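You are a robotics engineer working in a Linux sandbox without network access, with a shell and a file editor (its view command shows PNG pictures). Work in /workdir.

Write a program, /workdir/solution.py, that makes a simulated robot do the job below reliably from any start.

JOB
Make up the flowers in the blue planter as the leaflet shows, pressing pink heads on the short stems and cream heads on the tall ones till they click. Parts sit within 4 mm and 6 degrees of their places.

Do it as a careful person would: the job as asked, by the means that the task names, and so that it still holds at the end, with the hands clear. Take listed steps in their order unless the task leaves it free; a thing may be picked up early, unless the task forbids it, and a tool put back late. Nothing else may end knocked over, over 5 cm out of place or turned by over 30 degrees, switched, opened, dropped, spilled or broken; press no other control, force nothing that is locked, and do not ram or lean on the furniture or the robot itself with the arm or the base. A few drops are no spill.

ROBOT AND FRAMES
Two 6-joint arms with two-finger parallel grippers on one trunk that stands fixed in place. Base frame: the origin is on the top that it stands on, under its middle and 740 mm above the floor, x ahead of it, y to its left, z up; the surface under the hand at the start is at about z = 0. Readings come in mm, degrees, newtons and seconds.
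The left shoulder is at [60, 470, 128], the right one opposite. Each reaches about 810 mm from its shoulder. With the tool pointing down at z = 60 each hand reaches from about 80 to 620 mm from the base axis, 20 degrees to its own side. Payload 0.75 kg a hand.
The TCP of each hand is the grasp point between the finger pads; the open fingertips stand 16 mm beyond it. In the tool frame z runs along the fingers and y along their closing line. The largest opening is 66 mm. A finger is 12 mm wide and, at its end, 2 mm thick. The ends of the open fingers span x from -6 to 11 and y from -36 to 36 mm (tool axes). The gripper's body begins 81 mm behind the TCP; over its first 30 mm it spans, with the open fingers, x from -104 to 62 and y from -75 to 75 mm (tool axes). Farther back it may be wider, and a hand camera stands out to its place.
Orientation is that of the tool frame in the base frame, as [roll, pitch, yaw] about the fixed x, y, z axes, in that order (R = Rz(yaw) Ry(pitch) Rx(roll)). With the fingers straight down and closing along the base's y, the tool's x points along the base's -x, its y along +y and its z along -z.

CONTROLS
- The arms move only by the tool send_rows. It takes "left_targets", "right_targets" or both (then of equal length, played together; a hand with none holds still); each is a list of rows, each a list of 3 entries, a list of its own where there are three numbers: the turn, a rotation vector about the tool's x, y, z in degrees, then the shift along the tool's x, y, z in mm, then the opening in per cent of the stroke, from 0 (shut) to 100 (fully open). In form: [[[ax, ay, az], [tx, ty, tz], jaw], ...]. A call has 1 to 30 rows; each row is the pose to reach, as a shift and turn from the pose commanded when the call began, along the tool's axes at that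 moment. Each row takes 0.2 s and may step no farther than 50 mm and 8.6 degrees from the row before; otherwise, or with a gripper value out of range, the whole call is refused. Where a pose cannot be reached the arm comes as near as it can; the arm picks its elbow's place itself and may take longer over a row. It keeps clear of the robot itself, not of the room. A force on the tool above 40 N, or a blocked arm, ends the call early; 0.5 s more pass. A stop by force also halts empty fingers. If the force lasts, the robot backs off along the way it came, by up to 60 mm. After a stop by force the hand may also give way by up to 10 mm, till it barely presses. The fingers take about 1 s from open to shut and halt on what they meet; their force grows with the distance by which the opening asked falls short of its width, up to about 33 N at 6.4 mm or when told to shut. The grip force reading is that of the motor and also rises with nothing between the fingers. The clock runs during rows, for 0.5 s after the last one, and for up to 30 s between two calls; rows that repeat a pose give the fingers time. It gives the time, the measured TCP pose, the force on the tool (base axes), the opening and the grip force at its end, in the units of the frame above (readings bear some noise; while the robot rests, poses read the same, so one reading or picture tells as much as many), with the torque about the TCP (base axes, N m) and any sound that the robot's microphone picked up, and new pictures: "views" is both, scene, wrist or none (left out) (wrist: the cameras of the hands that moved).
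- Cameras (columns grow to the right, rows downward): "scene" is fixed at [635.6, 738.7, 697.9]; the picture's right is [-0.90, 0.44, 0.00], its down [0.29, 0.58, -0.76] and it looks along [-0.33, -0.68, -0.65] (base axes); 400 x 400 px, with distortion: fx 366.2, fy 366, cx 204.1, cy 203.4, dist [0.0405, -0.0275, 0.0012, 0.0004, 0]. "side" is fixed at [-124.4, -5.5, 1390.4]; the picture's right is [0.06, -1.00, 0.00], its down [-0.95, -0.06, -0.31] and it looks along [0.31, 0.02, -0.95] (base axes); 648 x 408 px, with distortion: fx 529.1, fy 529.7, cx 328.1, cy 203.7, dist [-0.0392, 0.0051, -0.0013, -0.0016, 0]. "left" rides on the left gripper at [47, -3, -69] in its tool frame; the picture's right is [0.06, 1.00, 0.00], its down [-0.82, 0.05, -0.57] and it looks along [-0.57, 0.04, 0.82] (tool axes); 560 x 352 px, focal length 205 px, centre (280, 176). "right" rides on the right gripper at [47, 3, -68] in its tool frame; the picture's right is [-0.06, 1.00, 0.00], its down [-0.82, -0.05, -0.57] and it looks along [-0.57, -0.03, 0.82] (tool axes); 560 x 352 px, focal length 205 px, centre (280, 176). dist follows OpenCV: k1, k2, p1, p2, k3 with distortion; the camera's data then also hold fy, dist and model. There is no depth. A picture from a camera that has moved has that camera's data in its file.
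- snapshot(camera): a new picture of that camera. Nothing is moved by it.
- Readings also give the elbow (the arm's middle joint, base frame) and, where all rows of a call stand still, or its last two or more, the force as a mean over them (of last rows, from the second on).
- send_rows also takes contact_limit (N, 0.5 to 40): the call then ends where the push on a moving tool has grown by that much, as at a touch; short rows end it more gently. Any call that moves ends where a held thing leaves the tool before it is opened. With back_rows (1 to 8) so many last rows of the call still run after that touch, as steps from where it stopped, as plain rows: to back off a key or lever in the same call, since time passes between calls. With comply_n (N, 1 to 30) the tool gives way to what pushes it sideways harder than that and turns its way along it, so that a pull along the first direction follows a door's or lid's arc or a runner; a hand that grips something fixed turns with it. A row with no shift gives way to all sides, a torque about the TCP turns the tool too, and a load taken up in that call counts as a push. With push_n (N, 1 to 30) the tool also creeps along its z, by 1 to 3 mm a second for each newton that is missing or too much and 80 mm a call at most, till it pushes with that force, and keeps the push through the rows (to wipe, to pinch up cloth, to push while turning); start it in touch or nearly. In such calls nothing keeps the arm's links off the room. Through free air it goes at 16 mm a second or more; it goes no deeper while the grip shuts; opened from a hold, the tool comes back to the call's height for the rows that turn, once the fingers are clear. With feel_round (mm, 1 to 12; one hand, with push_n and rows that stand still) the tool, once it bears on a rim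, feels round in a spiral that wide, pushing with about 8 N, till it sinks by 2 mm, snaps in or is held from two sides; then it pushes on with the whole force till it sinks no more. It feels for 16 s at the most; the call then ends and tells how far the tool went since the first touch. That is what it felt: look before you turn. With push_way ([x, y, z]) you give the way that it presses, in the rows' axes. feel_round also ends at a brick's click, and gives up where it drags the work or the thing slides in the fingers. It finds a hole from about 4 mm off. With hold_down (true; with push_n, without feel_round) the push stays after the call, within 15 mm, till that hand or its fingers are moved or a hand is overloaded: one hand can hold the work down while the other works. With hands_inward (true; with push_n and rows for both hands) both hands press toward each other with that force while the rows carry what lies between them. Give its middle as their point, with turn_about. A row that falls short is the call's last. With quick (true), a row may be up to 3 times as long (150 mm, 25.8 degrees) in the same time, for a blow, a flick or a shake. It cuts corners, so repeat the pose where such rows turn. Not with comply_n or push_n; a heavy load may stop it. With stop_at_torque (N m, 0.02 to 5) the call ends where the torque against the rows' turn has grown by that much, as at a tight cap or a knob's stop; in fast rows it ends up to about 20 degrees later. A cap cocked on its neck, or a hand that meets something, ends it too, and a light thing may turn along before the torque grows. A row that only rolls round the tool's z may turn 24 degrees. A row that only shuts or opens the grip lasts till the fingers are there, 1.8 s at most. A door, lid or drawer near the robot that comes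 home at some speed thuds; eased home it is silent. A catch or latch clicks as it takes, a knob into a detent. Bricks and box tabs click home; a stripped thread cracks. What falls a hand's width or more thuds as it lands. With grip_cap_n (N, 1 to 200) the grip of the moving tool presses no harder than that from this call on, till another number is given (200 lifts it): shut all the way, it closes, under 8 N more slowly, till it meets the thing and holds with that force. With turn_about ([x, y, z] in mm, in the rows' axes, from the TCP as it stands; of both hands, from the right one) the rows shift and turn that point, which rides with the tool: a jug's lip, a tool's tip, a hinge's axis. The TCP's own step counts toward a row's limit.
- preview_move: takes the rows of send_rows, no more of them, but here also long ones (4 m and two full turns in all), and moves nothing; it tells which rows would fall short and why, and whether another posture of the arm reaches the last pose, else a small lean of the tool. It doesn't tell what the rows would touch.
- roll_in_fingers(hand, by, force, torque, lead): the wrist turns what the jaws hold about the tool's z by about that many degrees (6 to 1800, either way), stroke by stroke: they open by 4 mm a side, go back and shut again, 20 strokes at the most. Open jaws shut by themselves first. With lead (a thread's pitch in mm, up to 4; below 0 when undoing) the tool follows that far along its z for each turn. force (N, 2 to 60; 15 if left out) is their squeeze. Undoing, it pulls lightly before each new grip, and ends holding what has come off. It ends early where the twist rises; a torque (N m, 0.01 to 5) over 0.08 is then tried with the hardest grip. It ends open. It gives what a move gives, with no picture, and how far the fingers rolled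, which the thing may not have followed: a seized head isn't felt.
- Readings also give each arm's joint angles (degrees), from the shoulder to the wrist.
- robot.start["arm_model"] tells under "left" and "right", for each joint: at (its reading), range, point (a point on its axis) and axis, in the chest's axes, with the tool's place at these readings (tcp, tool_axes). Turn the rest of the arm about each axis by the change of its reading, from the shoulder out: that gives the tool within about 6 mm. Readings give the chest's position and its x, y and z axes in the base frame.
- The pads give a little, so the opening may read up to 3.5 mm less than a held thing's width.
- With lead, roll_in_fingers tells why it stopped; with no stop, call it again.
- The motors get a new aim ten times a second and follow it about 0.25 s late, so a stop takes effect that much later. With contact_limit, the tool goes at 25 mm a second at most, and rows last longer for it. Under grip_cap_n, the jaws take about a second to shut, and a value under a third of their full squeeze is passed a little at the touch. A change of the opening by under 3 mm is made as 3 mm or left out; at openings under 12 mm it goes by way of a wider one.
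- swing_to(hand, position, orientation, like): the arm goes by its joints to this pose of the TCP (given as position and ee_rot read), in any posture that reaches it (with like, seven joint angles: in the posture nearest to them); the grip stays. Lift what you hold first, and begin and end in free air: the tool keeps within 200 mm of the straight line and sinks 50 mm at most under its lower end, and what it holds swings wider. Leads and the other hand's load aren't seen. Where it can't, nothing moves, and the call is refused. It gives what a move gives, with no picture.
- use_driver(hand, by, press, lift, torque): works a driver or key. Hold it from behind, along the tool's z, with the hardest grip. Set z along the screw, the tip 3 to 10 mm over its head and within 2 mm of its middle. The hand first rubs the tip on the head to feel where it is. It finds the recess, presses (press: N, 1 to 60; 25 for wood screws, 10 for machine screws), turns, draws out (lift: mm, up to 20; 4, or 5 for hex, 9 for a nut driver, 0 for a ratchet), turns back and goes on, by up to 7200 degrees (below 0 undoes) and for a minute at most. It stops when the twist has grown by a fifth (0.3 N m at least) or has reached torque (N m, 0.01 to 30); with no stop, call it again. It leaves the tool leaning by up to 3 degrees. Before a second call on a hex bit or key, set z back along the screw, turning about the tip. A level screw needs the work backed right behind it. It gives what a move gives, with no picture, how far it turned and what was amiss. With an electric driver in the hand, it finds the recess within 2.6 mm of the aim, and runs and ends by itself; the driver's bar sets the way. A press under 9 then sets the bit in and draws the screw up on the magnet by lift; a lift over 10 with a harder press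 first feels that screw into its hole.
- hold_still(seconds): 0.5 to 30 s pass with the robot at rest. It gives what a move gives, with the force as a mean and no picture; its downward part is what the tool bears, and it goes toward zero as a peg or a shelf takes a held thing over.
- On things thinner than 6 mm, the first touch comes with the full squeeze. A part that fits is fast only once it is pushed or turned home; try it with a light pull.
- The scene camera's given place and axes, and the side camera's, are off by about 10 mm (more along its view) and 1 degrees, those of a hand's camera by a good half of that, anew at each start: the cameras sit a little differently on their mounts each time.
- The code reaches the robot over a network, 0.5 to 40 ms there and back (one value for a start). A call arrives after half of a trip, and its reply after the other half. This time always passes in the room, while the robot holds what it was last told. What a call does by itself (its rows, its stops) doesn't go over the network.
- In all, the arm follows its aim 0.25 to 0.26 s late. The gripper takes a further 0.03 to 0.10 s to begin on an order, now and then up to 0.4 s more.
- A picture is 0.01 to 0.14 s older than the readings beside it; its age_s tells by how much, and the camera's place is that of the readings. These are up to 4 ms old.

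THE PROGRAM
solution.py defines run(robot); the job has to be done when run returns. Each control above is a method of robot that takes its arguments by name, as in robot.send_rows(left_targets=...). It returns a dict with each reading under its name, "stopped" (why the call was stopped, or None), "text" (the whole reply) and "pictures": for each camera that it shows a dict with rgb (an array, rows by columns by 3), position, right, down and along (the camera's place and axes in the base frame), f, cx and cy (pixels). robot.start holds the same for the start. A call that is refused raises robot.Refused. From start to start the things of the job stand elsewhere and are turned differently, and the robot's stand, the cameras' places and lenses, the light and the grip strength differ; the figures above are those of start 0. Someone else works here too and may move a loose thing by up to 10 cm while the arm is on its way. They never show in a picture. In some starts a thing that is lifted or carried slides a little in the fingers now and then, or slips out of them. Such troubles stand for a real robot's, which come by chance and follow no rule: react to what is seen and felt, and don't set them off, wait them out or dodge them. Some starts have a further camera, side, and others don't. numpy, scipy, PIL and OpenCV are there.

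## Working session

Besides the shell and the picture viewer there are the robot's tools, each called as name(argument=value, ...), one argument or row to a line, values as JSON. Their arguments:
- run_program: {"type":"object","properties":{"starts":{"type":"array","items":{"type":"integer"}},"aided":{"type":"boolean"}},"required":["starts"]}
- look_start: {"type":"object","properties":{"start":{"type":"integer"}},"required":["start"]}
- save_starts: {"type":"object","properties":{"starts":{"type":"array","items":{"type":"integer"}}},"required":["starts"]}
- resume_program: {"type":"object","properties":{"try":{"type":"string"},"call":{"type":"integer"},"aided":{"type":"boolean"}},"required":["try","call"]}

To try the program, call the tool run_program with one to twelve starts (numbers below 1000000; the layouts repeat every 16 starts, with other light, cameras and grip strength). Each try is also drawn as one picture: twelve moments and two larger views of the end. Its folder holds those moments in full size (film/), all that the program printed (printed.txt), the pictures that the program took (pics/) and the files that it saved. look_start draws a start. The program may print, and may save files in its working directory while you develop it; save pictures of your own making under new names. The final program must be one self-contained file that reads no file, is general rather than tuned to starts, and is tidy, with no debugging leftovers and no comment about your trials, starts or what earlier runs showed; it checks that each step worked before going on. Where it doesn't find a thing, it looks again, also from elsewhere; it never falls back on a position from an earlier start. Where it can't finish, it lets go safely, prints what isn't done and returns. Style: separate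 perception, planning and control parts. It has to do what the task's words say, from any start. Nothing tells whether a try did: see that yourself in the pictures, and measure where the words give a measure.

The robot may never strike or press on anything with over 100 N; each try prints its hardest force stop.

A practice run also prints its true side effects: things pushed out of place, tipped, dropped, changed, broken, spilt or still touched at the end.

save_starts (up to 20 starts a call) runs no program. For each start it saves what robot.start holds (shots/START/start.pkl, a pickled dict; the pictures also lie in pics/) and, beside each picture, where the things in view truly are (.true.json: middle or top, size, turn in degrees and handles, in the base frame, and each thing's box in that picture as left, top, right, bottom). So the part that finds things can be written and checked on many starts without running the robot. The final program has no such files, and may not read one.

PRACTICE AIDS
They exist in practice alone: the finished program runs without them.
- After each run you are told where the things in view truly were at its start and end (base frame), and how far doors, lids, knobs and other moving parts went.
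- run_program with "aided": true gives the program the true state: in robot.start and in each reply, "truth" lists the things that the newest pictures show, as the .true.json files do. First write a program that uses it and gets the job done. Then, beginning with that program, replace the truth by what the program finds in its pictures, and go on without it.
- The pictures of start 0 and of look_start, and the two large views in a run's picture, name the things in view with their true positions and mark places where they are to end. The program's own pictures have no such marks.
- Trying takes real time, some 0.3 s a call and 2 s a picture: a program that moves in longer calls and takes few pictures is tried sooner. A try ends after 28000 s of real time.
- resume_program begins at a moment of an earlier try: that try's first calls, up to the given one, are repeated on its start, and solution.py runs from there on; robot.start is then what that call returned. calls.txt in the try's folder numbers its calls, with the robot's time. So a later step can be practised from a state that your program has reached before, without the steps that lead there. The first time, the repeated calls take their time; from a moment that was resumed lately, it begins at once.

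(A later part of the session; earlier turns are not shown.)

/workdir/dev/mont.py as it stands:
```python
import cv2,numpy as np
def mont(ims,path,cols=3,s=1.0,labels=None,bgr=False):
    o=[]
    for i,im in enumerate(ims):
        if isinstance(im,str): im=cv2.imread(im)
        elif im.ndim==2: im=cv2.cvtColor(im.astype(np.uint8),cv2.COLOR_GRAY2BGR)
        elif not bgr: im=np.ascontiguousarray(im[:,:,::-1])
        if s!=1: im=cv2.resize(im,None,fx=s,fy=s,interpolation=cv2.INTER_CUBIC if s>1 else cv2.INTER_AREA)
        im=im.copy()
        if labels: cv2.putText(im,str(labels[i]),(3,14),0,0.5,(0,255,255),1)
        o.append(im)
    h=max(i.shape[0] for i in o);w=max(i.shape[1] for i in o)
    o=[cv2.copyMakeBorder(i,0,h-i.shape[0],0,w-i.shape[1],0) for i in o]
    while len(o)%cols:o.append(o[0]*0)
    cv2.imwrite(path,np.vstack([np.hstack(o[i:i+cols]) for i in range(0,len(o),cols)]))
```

View /workdir/v/a.png

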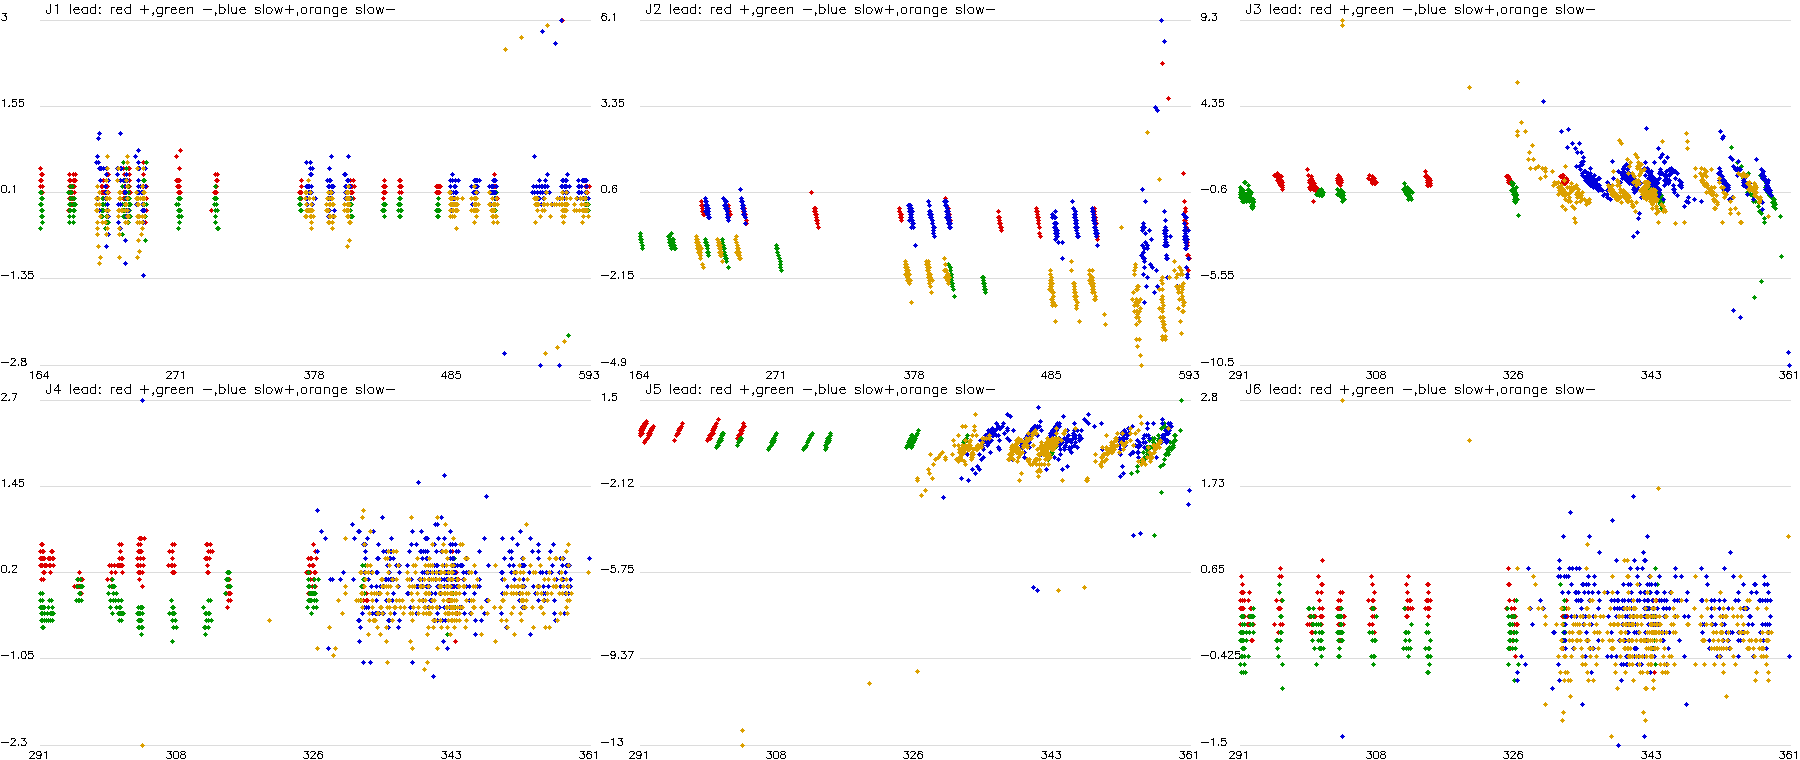

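```bash
cd /workdir; ls -la . src dev runs | head -120
```

```text
.:
total 48
drwxr-xr-x  9 agent agent 4096 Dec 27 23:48 .
drwxr-xr-x 22 root  root  4096 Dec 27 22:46 ..
drwxr-xr-x  3 agent agent 4096 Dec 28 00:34 dev
drwxr-xr-x  2 agent agent 4096 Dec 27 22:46 pics
drwxr-xr-x 32 agent agent 4096 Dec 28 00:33 runs
drwxr-xr-x 18 agent agent 4096 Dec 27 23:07 shots
-rw-r--r--  1 agent agent 1992 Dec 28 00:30 solution.py
drwxr-xr-x  3 agent agent 4096 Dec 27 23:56 src
drwxr-xr-x  3 agent agent 4096 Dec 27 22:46 start0
-rw-r--r--  1 agent agent  313 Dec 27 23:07 up.py
drwxr-xr-x  2 agent agent 4096 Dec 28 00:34 v

dev:
total 92
drwxr-xr-x 3 agent agent 4096 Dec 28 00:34 .
drwxr-xr-x 9 agent agent 4096 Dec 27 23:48 ..
drwxr-xr-x 2 agent agent 4096 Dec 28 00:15 __pycache__
-rw-r--r-- 1 agent agent 4314 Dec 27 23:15 ba0.py
-rw-r--r-- 1 agent agent 2451 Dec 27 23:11 basic.py
-rw-r--r-- 1 agent agent 2668 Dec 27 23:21 fit0.py
-rw-r--r-- 1 agent agent 2555 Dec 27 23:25 fit1.py
-rw-r--r-- 1 agent agent 1910 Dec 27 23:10 kin.py
-rw-r--r-- 1 agent agent  797 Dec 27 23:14 mont.py
-rw-r--r-- 1 agent agent  566 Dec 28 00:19 pics.py
-rw-r--r-- 1 agent agent 1171 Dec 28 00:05 plot.py
-rw-r--r-- 1 agent agent 3862 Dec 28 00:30 survey_opt.py
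-rw-r--r-- 1 agent agent 1059 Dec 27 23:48 t1.py
-rw-r--r-- 1 agent agent 2946 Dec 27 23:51 t2.py
-rw-r--r-- 1 agent agent  658 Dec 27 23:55 t3.py
-rw-r--r-- 1 agent agent  626 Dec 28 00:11 t4.py
-rw-r--r-- 1 agent agent  194 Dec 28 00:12 t5.py
-rw-r--r-- 1 agent agent 2204 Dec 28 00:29 t6.py
-rw-r--r-- 1 agent agent 1086 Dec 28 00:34 t7.py
-rw-r--r-- 1 agent agent 2564 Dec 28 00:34 tools.py
-rw-r--r-- 1 agent agent 5769 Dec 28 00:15 xp.py

runs:
total 128
drwxr-xr-x 32 agent agent 4096 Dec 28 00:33 .
drwxr-xr-x  9 agent agent 4096 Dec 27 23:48 ..
drwxr-xr-x  3 agent agent 4096 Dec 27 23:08 002_start1
drwxr-xr-x  4 agent agent 4096 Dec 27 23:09 003_start0
drwxr-xr-x  4 agent agent 4096 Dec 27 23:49 004_start0
drwxr-xr-x  4 agent agent 4096 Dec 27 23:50 004_start16
drwxr-xr-x  4 agent agent 4096 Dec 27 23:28 005_start0
drwxr-xr-x  4 agent agent 4096 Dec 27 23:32 006_start0
drwxr-xr-x  4 agent agent 4096 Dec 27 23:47 007_start0
drwxr-xr-x  4 agent agent 4096 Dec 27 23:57 008_start0
drwxr-xr-x  4 agent agent 4096 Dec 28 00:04 009_start0
drwxr-xr-x  4 agent agent 4096 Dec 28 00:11 010_start0
drwxr-xr-x  4 agent agent 4096 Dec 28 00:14 011_start0
drwxr-xr-x  4 agent agent 4096 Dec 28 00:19 012_start0
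drwxr-xr-x  4 agent agent 4096 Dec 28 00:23 013_start0
drwxr-xr-x  4 agent agent 4096 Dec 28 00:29 014_start0
drwxr-xr-x  4 agent agent 4096 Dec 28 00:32 015_start0
drwxr-xr-x  4 agent agent 4096 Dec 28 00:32 015_start1
drwxr-xr-x  4 agent agent 4096 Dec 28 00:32 015_start2
drwxr-xr-x  4 agent agent 4096 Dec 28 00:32 015_start3
drwxr-xr-x  4 agent agent 4096 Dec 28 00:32 015_start4
drwxr-xr-x  4 agent agent 4096 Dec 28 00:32 015_start5
drwxr-xr-x  4 agent agent 4096 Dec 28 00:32 015_start6
drwxr-xr-x  4 agent agent 4096 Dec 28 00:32 015_start7
drwxr-xr-x  4 agent agent 4096 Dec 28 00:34 016_start10
drwxr-xr-x  4 agent agent 4096 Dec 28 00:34 016_start11
drwxr-xr-x  4 agent agent 4096 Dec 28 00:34 016_start12
drwxr-xr-x  4 agent agent 4096 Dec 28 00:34 016_start13
drwxr-xr-x  4 agent agent 4096 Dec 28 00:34 016_start14
drwxr-xr-x  4 agent agent 4096 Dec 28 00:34 016_start15
drwxr-xr-x  4 agent agent 4096 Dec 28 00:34 016_start8
drwxr-xr-x  4 agent agent 4096 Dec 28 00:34 016_start9

src:
total 32
drwxr-xr-x 3 agent agent 4096 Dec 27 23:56 .
drwxr-xr-x 9 agent agent 4096 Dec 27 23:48 ..
drwxr-xr-x 2 agent agent 4096 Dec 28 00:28 __pycache__
-rw-r--r-- 1 agent agent 7607 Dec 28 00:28 a_geom.py
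-rw-r--r-- 1 agent agent 9166 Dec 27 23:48 b_calib.py
```

```bash
cd /workdir; cat src/a_geom.py src/b_calib.py
```

```text
import itertools

import cv2
import numpy as np
from scipy import ndimage
from scipy.optimize import least_squares
from scipy.spatial.transform import Rotation

# ======================================================================================
# Geometry and kinematics (mm, radians; a pose is a 4 x 4 matrix)
# ======================================================================================

DEG = np.pi / 180
EX, EY, UP = np.eye(3)
SIDE = {'left': 1.0, 'right': -1.0}
OTHER = {'left': 'right', 'right': 'left'}
JOINT_LOW = np.array([-175, -104, 2, -175, -105, -175]) * DEG
JOINT_HIGH = np.array([175, 70, 178, 175, 126, 175]) * DEG
ELBOW_OFFSET, LINK, WRIST_TO_TCP = 60.0, 300.0, 200.0
FULL_OPENING = 66.0


def norm(v):
    return np.linalg.norm(v, axis=-1)


def unit(v):
    v = np.asarray(v, float)
    return v / np.maximum(norm(v), 1e-12)[..., None]


def axis_turn(axis, angle):
    """Rotation matrices about a base axis (0, 1 or 2), for one angle or an array of them."""
    angle = np.asarray(angle, float)
    out = np.zeros(angle.shape + (3, 3))
    i, j = (axis + 1) % 3, (axis + 2) % 3
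    out[..., axis, axis] = 1
    out[..., i, i] = out[..., j, j] = np.cos(angle)
    out[..., j, i] = np.sin(angle)
    out[..., i, j] = -out[..., j, i]
    return out


def turn(rotvec):
    return Rotation.from_rotvec(rotvec).as_matrix()


def turn_vector(matrix):
    return Rotation.from_matrix(matrix).as_rotvec()


def turn_between(a, b):
    """The shortest rotation that takes direction a to direction b."""
    a, b = unit(a), unit(b)
    axis = np.cross(a, b)
    return turn(unit(axis) * np.arctan2(norm(axis), a @ b))


def pose(position=(0, 0, 0), rotation=np.eye(3)):
    position, rotation = np.asarray(position, float), np.asarray(rotation, float)
    out = np.zeros(np.broadcast_shapes(position.shape[:-1], rotation.shape[:-2]) + (4, 4))
    out[..., :3, :3], out[..., :3, 3], out[..., 3, 3] = rotation, position, 1
    return out


def inverse(t):
    back = np.swapaxes(t[..., :3, :3], -1, -2)
    return pose(-(back @ t[..., :3, 3:])[..., 0], back)


def carry(t, points):
    """Points given in the frame t, as seen from the frame that t is given in."""
    points = np.asarray(points, float)
    if points.ndim == 1:
        return t[..., :3, :3] @ points + t[..., :3, 3]
    return points @ np.swapaxes(t[..., :3, :3], -1, -2) + t[..., None, :3, 3]


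def shifted(t, by):
    out = t.copy()
    out[..., :3, 3] += by
    return out


def pose_gap(a, b):
    return norm(a[:3, 3] - b[:3, 3]), norm(turn_vector(a[:3, :3].T @ b[:3, :3]))


def pose_line(a, b, step, turn_step=6 * DEG):
    """Poses along the straight way from a (left out) to b."""
    far, angle = pose_gap(a, b)
    count = max(1, int(np.ceil(max(far / step, angle / turn_step))))
    share = np.arange(1, count + 1)[:, None] / count
    spin = turn_vector(a[:3, :3].T @ b[:3, :3])
    return pose(a[:3, 3] + share * (b[:3, 3] - a[:3, 3]), a[:3, :3] @ turn(share * spin))


def heading(angle):
    angle = np.asarray(angle, float)
    return np.stack([np.cos(angle), np.sin(angle), 0 * angle], -1)


def bearing(v):
    return np.arctan2(v[..., 1], v[..., 0])


def wrap(angle, period=2 * np.pi):
    return (angle + period / 2) % period - period / 2


def tool_axes(azimuth, tilt, roll=0.0):
    """Fingers leaning by tilt from straight down toward azimuth; at roll 0 the camera is under them."""
    return axis_turn(2, azimuth) @ axis_turn(1, np.pi - np.asarray(tilt)) @ axis_turn(2, roll)


def upright_frame(position, axis):
    return pose(position, turn_between(UP, axis))


def segment_distance(points, a, b):
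    along = b - a
    share = np.clip((points - a) @ along / max(along @ along, 1e-9), 0, 1)
    return norm(points - a - share[..., None] * along)


def shoulder(hand):
    return np.array([60.0, 470.0 * SIDE[hand], 128.0])


def arm_frames(hand, q):
    """The frames of the upper arm (at the shoulder), the forearm (at the elbow), the wrist and the tool."""
    q = np.asarray(q, float)
    upper = axis_turn(2, q[..., 0]) @ axis_turn(1, q[..., 1])
    fore = upper @ axis_turn(1, q[..., 2])
    rolled = fore @ axis_turn(2, q[..., 3])
    tool = rolled @ axis_turn(1, q[..., 4]) @ axis_turn(2, q[..., 5])
    elbow = shoulder(hand) + upper @ np.array([ELBOW_OFFSET, 0, LINK])
    wrist = elbow + LINK * fore[..., 2]
    return (pose(shoulder(hand), upper), pose(elbow, fore), pose(wrist, rolled),
            pose(wrist + WRIST_TO_TCP * tool[..., 2], tool))


def forward(hand, q):
    return arm_frames(hand, q)[3]


def joints_for(hand, t, flip=False, margin=3 * DEG, reach=598.0):
    """Joint angles for tool poses, with the wrist bent either way; NaN where out of reach."""
    to_wrist = t[..., :3, 3] - WRIST_TO_TCP * t[..., :3, 2] - shoulder(hand)
    far, upper, skew = norm(to_wrist), np.hypot(ELBOW_OFFSET, LINK), np.arctan2(ELBOW_OFFSET, LINK)
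    bend = np.arccos(np.clip((far ** 2 - upper ** 2 - LINK ** 2) / (2 * upper * LINK), -1, 1))
    lean = (np.arctan2(norm(to_wrist[..., :2]), to_wrist[..., 2])
            - np.arctan2(LINK * np.sin(bend), upper + LINK * np.cos(bend)))
    azimuth = bearing(to_wrist)
    rest = np.swapaxes(axis_turn(2, azimuth) @ axis_turn(1, lean + bend), -1, -2) @ t[..., :3, :3]
    sign = np.where(flip, -1.0, 1.0)
    q = np.stack([azimuth, lean - skew, bend + skew,
                  np.arctan2(sign * rest[..., 1, 2], sign * rest[..., 0, 2]),
                  sign * np.arccos(np.clip(rest[..., 2, 2], -1, 1)),
                  np.arctan2(sign * rest[..., 2, 1], -sign * rest[..., 2, 0])], -1)
    good = (far < reach) & np.all((q > JOINT_LOW + margin) & (q < JOINT_HIGH - margin), -1)
    return np.where(good[..., None], q, np.nan)


def joints_from_reading(hand, degrees):
    mirror = -SIDE[hand]
    return np.array(degrees)[[0, 1, 3, 4, 5, 6]] * DEG * [mirror, 1, 1, mirror, 1, mirror]


# Cross-sections of a finger: z, lowest x, highest x, and its two faces' distances from the pad.
FINGER = np.array([[13.5, -3, 9, 0, 3], [9, -4, 9, 0, 4], [4, -5, 10, 0, 5.5], [-2, -7, 11, 0, 8],
                   [-9, -10, 12, 0, 11], [-17, -13, 14, 1, 15], [-27, -17, 17, 1, 20],
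                   [-39, -21, 22, 2, 25], [-53, -27, 28, 3, 30], [-67, -24, 24, 3, 32]])
# Balls (x, y, z, radius) that cover the gripper's body, the forearm and the upper arm.
PALM = np.array([[x, y, -90, 19] for x in (-6, 7) for y in range(-60, 61, 20)]
                + [[-24, 0, -98, 21], [32, 0, -90, 14], [50, 0, -84, 15], [-92, 3, -120, 34], [-55, 0, -122, 25],
                   [-22, 0, -122, 24], [0, 0, -130, 24], [0, 0, -162, 31], [0, 0, -200, 44]], float)
FOREARM = np.array([[0, 0, z, 40] for z in range(0, 280, 38)], float)
UPPER_ARM = np.array([[0, 0, z, 42] for z in range(60, 301, 40)] + [[45, 0, 300, 48]], float)


def finger_balls(opening):
    balls = []
    for z, low, high, inner, outer in FINGER:
        radius = (outer - inner) / 2
        for x in np.linspace(low + radius, high - radius, 3 if z > -20 else 2 + (z < -45)):
            balls += [[x, side * (opening / 2 + inner + radius), z, radius * 1.12] for side in (-1, 1)]
    return np.array(balls)


def arm_balls(hand, q, opening, load=np.zeros((0, 4))):
    """Centres and radii of balls that cover an arm: fingers first, the load (tool frame) last."""
    upper, fore, _, tool = arm_frames(hand, q)
    groups = ((tool, finger_balls(opening)), (tool, PALM), (fore, FOREARM), (upper, UPPER_ARM), (tool, load))
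    return (np.concatenate([carry(frame, balls[:, :3]) for frame, balls in groups], -2),
            np.concatenate([balls[:, 3] for _, balls in groups]))
from a_geom import *
# ======================================================================================
# Perception: cameras and their calibration
# ======================================================================================


class ArmErrors:
    """How an arm differs from its readings: joint zeros, the camera's seat and a small shift."""

    SPREAD = np.r_[np.array([0.6, 0.6, 0.7, 1.8, 1.8, 1.8]) * DEG, [5.0] * 3, [0.7 * DEG] * 3, [0.7] * 3]

    def __init__(self, hand, mount):
        self.hand, self.given_mount = hand, mount
        self.values = np.zeros(15)

    @property
    def zeros(self):
        return self.values[:6]

    @property
    def mount(self):
        return pose(self.given_mount[:3, 3] + self.values[6:9], turn(self.values[9:12]) @ self.given_mount[:3, :3])

    def tool(self, q, read_pose):
        """Where the tool truly is at these readings."""
        off = forward(self.hand, q + self.zeros) @ inverse(forward(self.hand, q))
        return shifted(off @ read_pose, self.values[12:])


class View:
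    """A picture of a hand camera with the readings that go with it."""

    def __init__(self, errors, picture, q, read_pose, opening):
        self.errors, self.hand = errors, errors.hand
        self.q, self.read_pose, self.opening = q, read_pose, opening
        self.rgb = np.ascontiguousarray(picture['rgb'])
        self.focal = float(picture['f'])
        self.centre = np.array([picture['cx'], picture['cy']], float) - 0.5
        self.height, self.width = self.rgb.shape[:2]
        self.cache = {}
        self.update()

    def update(self):
        self.tool = self.errors.tool(self.q, self.read_pose)
        self.camera = self.tool @ self.errors.mount

    @property
    def eye(self):
        return self.camera[:3, 3]

    def project(self, points):
        """Pixels and depths of points in the base frame."""
        local = (np.asarray(points, float) - self.eye) @ self.camera[:3, :3]
        depth = local[..., 2]
        return self.centre + self.focal * local[..., :2] / np.maximum(depth, 1e-3)[..., None], depth

    def local_rays(self, pixels):
        flat = (np.asarray(pixels, float) - self.centre) / self.focal
        return np.concatenate([flat, np.ones_like(flat[..., :1])], -1)

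    def rays(self, pixels):
        return unit(self.local_rays(pixels) @ self.camera[:3, :3].T)

    def on_level(self, pixels, z):
        """Where the pixels' rays meet the level z; far away if they point upward."""
        rays = self.rays(pixels)
        return self.eye + rays * ((z - self.eye[2]) / np.minimum(rays[..., 2], -1e-3))[..., None]


def meet(eyes, rays):
    """The point nearest to several rays."""
    across = np.eye(3) - rays[..., :, None] * rays[..., None, :]
    return np.linalg.solve(across.sum(-3) + 1e-9 * np.eye(3), (across @ eyes[..., None]).sum(-3))[..., 0]


def features(view):
    if 'features' not in view.cache:
        grey = cv2.cvtColor(view.rgb, cv2.COLOR_RGB2GRAY)
        sift = cv2.SIFT_create(nfeatures=900, contrastThreshold=0.012, enable_precise_upscale=True)
        free = cv2.erode(open_mask(view).astype(np.uint8), np.ones((7, 7), np.uint8))
        points, words = sift.detectAndCompute(grey, free)
        if words is None:
            points, words = [], np.zeros((0, 128), np.float32)
        pixels = np.array([p.pt for p in points]).reshape(-1, 2)
        view.cache['features'] = pixels, np.sqrt(words / np.maximum(words.sum(1, keepdims=True), 1))
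    return view.cache['features']


def match(a, b):
    """Index pairs of features that are each other's clear best match."""
    words_a, words_b = features(a)[1], features(b)[1]
    if min(len(words_a), len(words_b)) < 3:
        return np.zeros((0, 2), int)
    alike = words_a @ words_b.T
    best = alike.argmax(1)
    apart = 1 - np.partition(alike, -2, axis=1)[:, -2:]
    good = (apart[:, 1] < 0.62 * apart[:, 0]) & (alike.argmax(0)[best] == np.arange(len(best)))
    return np.c_[np.flatnonzero(good), best[good]]


class Calibration:
    """Fits both arms' errors so that features seen in several pictures agree on where they are."""

    def __init__(self, errors, views):
        self.errors, self.views = list(errors.values()), views
        self.spread = np.tile(ArmErrors.SPREAD, len(self.errors))
        counts = [len(features(v)[0]) for v in views]
        first = np.r_[0, np.cumsum(counts)]
        self.owner = np.repeat(np.arange(len(views)), counts)
        self.local = np.vstack([v.local_rays(features(v)[0]) for v in views])
        self.pairs = np.vstack([match(views[i], views[j]) + first[[i, j]]
                                for i, j in itertools.combinations(range(len(views)), 2)])
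        self.points, self.miss = np.zeros((0, 3)), np.inf

    def cameras(self, x):
        for errors, values in zip(self.errors, np.split(x * self.spread, len(self.errors))):
            errors.values = values
        for view in self.views:
            view.update()
        return np.array([v.camera for v in self.views])

    def nudged_cameras(self, x):
        nudged = [self.cameras(x + step) for step in 1e-3 * np.eye(len(x))]
        return nudged, self.cameras(x)

    def pair_misses(self, cameras):
        """How many pixels each matched pair lies off its epipolar plane."""
        rays = unit(np.einsum('nij,nj->ni', cameras[self.owner, :3, :3], self.local))
        a, b = self.pairs.T
        base = unit(cameras[self.owner[a], :3, 3] - cameras[self.owner[b], :3, 3])
        plane_a, plane_b = np.cross(base, rays[a]), np.cross(base, rays[b])
        return self.views[0].focal * (plane_a * rays[b]).sum(1) / np.hypot(norm(plane_a), norm(plane_b) + 0.02)

    def fit_pairs(self):
        x = np.zeros(len(self.spread))
        for scale in (10, 8, 5, 3, 2, 1.2, 0.8, 0.6):
            nudged, cameras = self.nudged_cameras(x)
            miss = self.pair_misses(cameras)
            slope = np.stack([(self.pair_misses(c) - miss) / 1e-3 for c in nudged], 1)
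            weight = 1 / (1 + (miss / scale) ** 2) ** 2 / (2 * scale) ** 2
            x -= np.linalg.solve(slope.T @ (slope * weight[:, None]) + np.eye(len(x)), slope.T @ (weight * miss) + x)
        return x, np.abs(self.pair_misses(self.cameras(x))) < 1.0

    def tracks(self, good, cameras):
        """Chains the good pairs into tracks; gives their features, each one's track, and the points."""
        links = self.pairs[good]
        label = np.arange(len(self.owner))
        for _ in range(8):
            low = label[links].min(1)
            np.minimum.at(label, links[:, 0], low)
            np.minimum.at(label, links[:, 1], low)
        seen, track, points = [], [], []
        for name in np.flatnonzero(np.bincount(label) >= 3):
            members = np.flatnonzero(label == name)
            at = cameras[self.owner[members]]
            rays = unit(np.einsum('nij,nj->ni', at[:, :3, :3], self.local[members]))
            point = meet(at[:, :3, 3], rays)
            toward = point - at[:, :3, 3]
            near = (norm(unit(toward) - rays) < 0.012) & (norm(toward) > 60) & (norm(toward) < 1200)
            if near.sum() >= 3 and (rays[near] @ rays[near].T).min() < np.cos(10 * DEG):
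                seen += list(members[near])
                track += [len(points)] * near.sum()
                points.append(point)
        return np.array(seen, int), np.array(track, int), np.array(points)

    def fit(self):
        """Runs the fit; true if enough features agree."""
        x, good = self.fit_pairs()
        seen, track, points = self.tracks(good, self.cameras(x))
        if len(points) < 60:
            return False

        def misses(cameras, places):
            at = cameras[self.owner[seen]]
            local = np.einsum('nji,nj->ni', at[:, :3, :3], places[track] - at[:, :3, 3])
            return self.views[0].focal * (local[:, :2] / local[:, 2:] - self.local[seen, :2])

        for _ in range(5):
            nudged, cameras = self.nudged_cameras(x)
            miss = misses(cameras, points)
            weight = (1 / np.sqrt(1 + (norm(miss) / 0.5) ** 2) / 0.8)[:, None, None]
            by_x = weight * np.stack([(misses(c, points) - miss) / 1e-3 for c in nudged], -1)
            by_point = weight * np.stack([(misses(cameras, points + 0.01 * e) - miss) / 0.01 for e in np.eye(3)], -1)
            pulled = weight * miss[..., None]
            own = np.zeros((len(points), 3, 4 + len(x)))
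            np.add.at(own, track, np.swapaxes(by_point, 1, 2) @ np.concatenate([by_point, pulled, by_x], -1))
            solved = np.linalg.solve(own[..., :3] + 1e-6 * np.eye(3), own[..., 3:])
            flat = by_x.reshape(-1, len(x))
            taken = np.einsum('nki,nkj->ij', own[..., 4:], solved)
            step = -np.linalg.solve(flat.T @ flat - taken[:, 1:] + np.eye(len(x)),
                                    flat.T @ pulled.ravel() - taken[:, 0] + x)
            x += step
            points -= solved[..., 0] + solved[..., 1:] @ step
        miss = norm(misses(self.cameras(x), points))
        self.points = points[np.bincount(track, miss) / np.bincount(track) < 0.7]
        self.miss = float(np.median(miss))
        return self.miss < 1.0
```

```bash
cd /workdir; cat dev/tools.py dev/xp.py; cat solution.py
```

```text
import sys,pickle,time,json,glob; sys.path.insert(0,'/workdir/src'); sys.path.insert(0,'/workdir/dev')
from b_calib import *
import b_calib
from mont import mont
np.set_printoptions(linewidth=200,suppress=True,precision=2)
def read_pose(l,h): return pose(l[h+'_position'],Rotation.from_euler('xyz',l[h+'_ee_rot'],degrees=True).as_matrix())
def mk_errors(start):
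    E={}
    for h in SIDE:
        p=start['pictures'][h]
        E[h]=ArmErrors(h,inverse(read_pose(start,h))@pose(p['position'],np.array([p['right'],p['down'],p['along']]).T))
    return E
def old_views(run,E=None,tag=''):
    L=pickle.load(open(f'/workdir/runs/{run}/log.pkl','rb')); E=E or mk_errors(L[0]); V=[]
    for l in L[1:]:
        for h,p in l.get('pictures',{}).items():
            if h in SIDE and l['tag'].startswith(tag):
                v=View(E[h],p,joints_from_reading(h,l[h+'_joint angles']),read_pose(l,h),l[h+'_width']); v.l=l; v.tag=l['tag']; V.append(v)
    return E,V
def open_mask0(v):
    dark=(cv2.blur(v.rgb.max(2),(3,3))<70).astype(np.uint8); dark[:120]=0
    dark=cv2.morphologyEx(dark,cv2.MORPH_OPEN,np.ones((5,5),np.uint8))
    return cv2.dilate(dark,np.ones((3,3),np.uint8))==0
if not hasattr(b_calib,'open_mask'): b_calib.open_mask=open_mask0
def ortho(v,origin,ex,ey,w,h,res=0.25):
    """picture resampled on a plane: origin at the centre, ex right, ey up"""
    a=(np.arange(int(w/res))+.5)*res-w/2;b=h/2-(np.arange(int(h/res))+.5)*res
    P=np.array(origin,float)+a[None,:,None]*np.array(ex,float)+b[:,None,None]*np.array(ey,float)
    uv,d=v.project(P); uv[d<1]=-9
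    return cv2.remap(v.rgb,uv[...,0].astype(np.float32),uv[...,1].astype(np.float32),cv2.INTER_CUBIC)
def grid(im,w,h,res,step=10,x0=0,y0=0):
    im=im.copy();o=im.copy()
    for x in np.arange(np.ceil((x0-w/2)/step)*step,x0+w/2,step):
        c=int(round((x-x0+w/2)/res-.5));cv2.line(o,(c,0),(c,im.shape[0]),(255,255,255),1);cv2.putText(im,'%d'%x,(c+1,im.shape[0]-3),0,.35,(255,255,0),1)
    for y in np.arange(np.ceil((y0-h/2)/step)*step,y0+h/2,step):
        c=int(round((h/2-(y-y0))/res-.5));cv2.line(o,(0,c),(im.shape[1],c),(255,255,255),1);cv2.putText(im,'%d'%y,(1,c-2),0,.35,(255,255,0),1)
    return cv2.addWeighted(im,.7,o,.3,0)
def survey_run(s): return f'01{5 if s<8 else 6}_start{s}'
def all_truth(L):
    T={}
    for l in L:
        t=l.get('truth') or []
        for a in (t['things'] if isinstance(t,dict) else t): T[(a['name'],tuple(a['centre']))]=a
    return list(T.values())
def true_axis(a): return np.sin(a['tilt']*DEG)*heading((a['yaw']-90)*DEG)+np.cos(a['tilt']*DEG)*UP
"""experiment mover that works in the calibrated frame"""
import sys,os; sys.path.insert(0,'/workdir/dev')
from tools import *
SKIP=('left_','right_','chest','text','truth','pictures','clock','arm_model')
class X:
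    def __init__(s,robot,cal='004_start0'):
        s.r=robot; s.last=robot.start; s.log=[]; s.f=open('out.txt','w')
        s.E=pickle.load(open(f'/workdir/runs/{cal}/cal.pkl','rb'))[0]
        s.cmd={h:read_pose(s.last,h) for h in SIDE}; s.jaw={h:100 if s.last[h+'_width']>60 else 0 for h in SIDE}
        s.keep('start',robot.start); s.n=0
    def p(s,*a):
        print(*a,file=s.f,flush=True)
    def keep(s,tag,r): s.log.append(dict(r,tag=tag,cmd=dict(s.cmd)))
    def save(s): pickle.dump(s.log,open('log.pkl','wb'))
    def q(s,h): return joints_from_reading(h,s.last[h+'_joint angles'])
    def tool(s,h): return s.E[h].tool(s.q(h),read_pose(s.last,h))
    def ik(s,h,T,flip=None):
        if flip is None: flip=s.q(h)[4]<0
        return joints_for(h,T,flip)
    def to_read(s,h,T):
        q=s.ik(h,T); assert np.isfinite(q).all(),T
        off=forward(h,q)@inverse(forward(h,q-s.E[h].zeros))
        return inverse(off)@shifted(T,-s.E[h].values[12:])
    def took(s,tag,r):
        s.last=r; s.keep(tag,r); s.n+=1
        ex={k:v for k,v in r.items() if not k.startswith(SKIP) and 'allow' not in k and v}
        if ex: s.p('   !',s.n,tag,ex)
    def rows(s,h,P,jaw=None,tag='',**kw):
        if jaw is not None: s.jaw[h]=jaw
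        for i in range(0,len(P),30):
            ch=np.array(P[i:i+30]); D=inverse(s.cmd[h])@ch
            rows=[[(turn_vector(d[:3,:3])/DEG).tolist(),d[:3,3].tolist(),s.jaw[h]] for d in D]
            k=dict(kw)
            if i+30<len(P): k.pop('views',None)
            r=s.r.send_rows(**{h+'_targets':rows},**k); s.cmd[h]=ch[-1]; s.took(tag,r)
            if r['stopped']: s.cmd[h]=read_pose(r,h); break
        return r
    def go(s,h,T,flip=None,**kw):
        q0=s.q(h); q1=s.ik(h,T,flip)-s.E[h].zeros; assert np.isfinite(q1).all(),T
        n=1
        while True:
            P=[s.cmd[h]]+list(forward(h,q0+(q1-q0)*(np.arange(1,n+1)/n)[:,None]))
            if all(g[0]<40 and g[1]<8*DEG for g in map(pose_gap,P,P[1:])): break
            n+=1
        return s.rows(h,P[1:]+[P[-1]],**kw)
    def line(s,h,T,step=20,hold=1,**kw):
        """command += target - reading"""
        G=s.to_read(h,T); R=read_pose(s.last,h); c=s.cmd[h]
        N=pose(c[:3,3]+G[:3,3]-R[:3,3],G[:3,:3]@R[:3,:3].T@c[:3,:3])
        return s.rows(h,list(pose_line(c,N,step))+[N]*hold,**kw)
    def by(s,h,d,step=20,hold=1,**kw):
        N=shifted(s.cmd[h],np.array(d,float)); return s.rows(h,list(pose_line(s.cmd[h],N,step))+[N]*hold,**kw)
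    def settle(s,h,T,tol=.7,n=5,tag='settle'):
        for i in range(n):
            s.line(h,T,8); s.show(h,T,tag)
            if norm(s.tool(h)[:3,3]-T[:3,3])<tol: break
    def grip(s,h,jaw,n=7,**kw): return s.rows(h,[s.cmd[h]]*n,jaw=jaw,**kw)
    def snap(s,c,tag=''):
        r=s.r.snapshot(camera=c); s.keep(tag,dict(s.last,pictures=r['pictures'],truth=r.get('truth'))); s.n+=1; return r
    def truth(s,cam,*names,tag='truth'):
        t=s.snap(cam,tag)['truth']
        t=t['things'] if isinstance(t,dict) else t
        for a in t:
            if any(n in a['name'] for n in names): s.p('     T',a['name'],a['centre'],a['yaw'],a['tilt'],a['foot_top_z'])
        return t
    def show(s,h,T=None,tag=''):
        t=s.tool(h); l=s.last; R=read_pose(l,h)
        e='' if T is None else f'err {t[:3,3]-T[:3,3]} {turn_vector(t[:3,:3]@T[:3,:3].T)/DEG}'
        s.p(s.n,tag,h[0],'t',l['clock'],'p',t[:3,3],e,'lag',R[:3,3]-s.cmd[h][:3,3],'F',l.get(h+'_mean force',l[h+'_force']),'w',l[h+'_width'],l[h+'_finger_force'])
def aim(eye,target,up=(0,0,-1),off=14):
    d=unit(np.array(target,float)-eye); x=np.array(up,float); x=unit(x-d*(x@d))
    R=np.array([x,np.cross(d,x),d]).T@axis_turn(1,off*DEG)
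    return pose(np.array(eye,float)-R@[47,0,-68],R)
def _swing(x,h,T=None):
    T=x.cmd[h] if T is None else T
    r=x.r.swing_to(hand=h,position=T[:3,3].tolist(),orientation=Rotation.from_matrix(T[:3,:3]).as_euler('xyz',degrees=True).tolist())
    x.cmd[h]=T; x.took('swing',r)
X.swing=_swing
def _to(x,h,T,step=20,hold=1,**kw):
    N=x.to_read(h,T); return x.rows(h,list(pose_line(x.cmd[h],N,step))+[N]*hold,**kw)
X.to=_to
def _hover(x,h,T,tol=.6,n=4):
    x.to(h,shifted(T,[0,0,35]),hold=0); x.to(h,shifted(T,[0,0,4]),8); x.show(h,T,'hover0')
    for i in range(n):
        e=T[:3,3]-x.tool(h)[:3,3]
        if norm(e[:2])<tol and e[2]>-2.5: break
        e[2]=min(e[2],0); x.by(h,e,4); x.show(h,T,'hover')
X.hover=_hover
def _push(x,h,n=3,way=(0,0,-1),**kw):
    w=x.cmd[h][:3,:3].T@np.array(way,float); before=read_pose(x.last,h)
    r=x.rows(h,[x.cmd[h]]*n,push_way=w.tolist(),**kw)
    x.cmd[h]=read_pose(r,h); x.show(h,None,'push'); return r
X.push=_push
def _hover(x,h,T,tol=.7,n=3,up=30):
    off=np.zeros(3); rot=np.eye(3)
    for i in range(n):
        N=x.to_read(h,pose(T[:3,3]+off,rot@T[:3,:3])); U=shifted(N,[0,0,up])
        x.rows(h,list(pose_line(x.cmd[h],U,20))+[U]+list(pose_line(U,N,7))); x.show(h,T,'hover')
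        t=x.tool(h); e=T[:3,3]-t[:3,3]
        if norm(e[:2])<tol and abs(e[2])<2.5: break
        off+=e; rot=T[:3,:3]@t[:3,:3].T@rot
X.hover=_hover
def rod_grip(foot,axis,s,alpha,spin=0,depth=4):
    """tool pose that grips a rod s from its foot; the foot points to the tool's +x side"""
    d=-unit(axis); y=unit(np.cross(UP,d)) if abs(d[2])<.9 else EY
    y=turn(d*spin)@unit(y-d*(y@d))
    z=turn(y*alpha)@d
    y=-y; R=np.array([np.cross(y,z),y,z]).T
    assert (R.T@d)[0]>0
    return pose(foot+s*unit(axis)-depth*z,R)
def any_flip(x,h,T):
    for f in (False,True):
        if np.isfinite(joints_for(h,T,f)).all(): return f
    raise Exception('no ik')
import sys; sys.path.insert(0,'/workdir/dev')
from xp import *
SURVEY=np.array([[-112, -34, 111, 40, 92, -70], [-96, -29, 100, 22, 94, -93], [-57, -24, 105, -39, 70, -106], [-23, 9, 74, -44, 82, -123], [-22, 25, 51, -50, 99, -78], [46, -24, 108, -47, 92, -111], [15, -26, 109, -45, 100, -69], [35, -40, 113, -35, 89, 15], [14, -25, 97, 3, 101, 124], [4, 7, 60, 2, 97, 81], [-32, 14, 58, -24, 87, 78], [-69, 3, 71, 41, 101, 97], [-68, -16, 92, 25, 77, 121], [-33, -39, 112, 15, 78, 120]])[::-1]*DEG
M={'left':np.ones(6),'right':np.array([-1,1,1,-1,1,-1])}
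def run(robot):
    x=X(robot)
    try: go(x)
    finally: x.save()
def both(x,Q,tag,hold=2,**kw):
    q0={h:x.aim[h] for h in SIDE}; n=1
    while True:
        t=np.arange(n+1)/n; t=t-np.sin(2*np.pi*t)/(2*np.pi)*.6
        P={h:forward(h,q0[h]+(Q[h]-q0[h])*t[:,None]) for h in SIDE}
        if all(g[0]<45 and g[1]<8.3*DEG for h in SIDE for g in map(pose_gap,P[h],P[h][1:])): break
        n+=1
    P={h:np.array(list(P[h][1:])+[P[h][-1]]*hold) for h in SIDE}
    for i in range(0,n+hold,30):
        a={h+'_targets':[[(turn_vector(d[:3,:3])/DEG).tolist(),d[:3,3].tolist(),100] for d in inverse(x.cmd[h])@P[h][i:i+30]] for h in SIDE}
        r=x.r.send_rows(**a,**(kw if i+30>=n+hold else {}))
        for h in SIDE: x.cmd[h]=P[h][i:i+30][-1]
        x.took(tag if i+30>=n+hold else 'part',r); x.log[-1]['aim']=Q; x.log[-1]['from']=q0
    x.aim=dict(Q)
def go(x):
    for h in SIDE: x.swing(h)
    x.aim={h:joints_for(h,x.cmd[h],False,0,607) for h in SIDE}
    x.p(x.aim)
    both(x,{h:x.aim[h]-np.array([0,14,-4,0,0,0])*DEG for h in SIDE},'up',0)
    for q in SURVEY:
        both(x,{h:q*M[h] for h in SIDE},'survey',views='wrist')
    for q in ([-45,-30,100,0,60,0],[-45,0,70,0,60,0],[-35,20,50,0,40,0],[-25,38,28,0,30,0]):
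        q=np.array(q)*DEG
        both(x,{h:q*M[h] for h in SIDE},'ext')
        for d in (-2,-2,-2,2,2,2):
            q=q+np.array([.5,1,1,1,1,1])*d*DEG
            both(x,{h:q*M[h] for h in SIDE},'fric',1)
```

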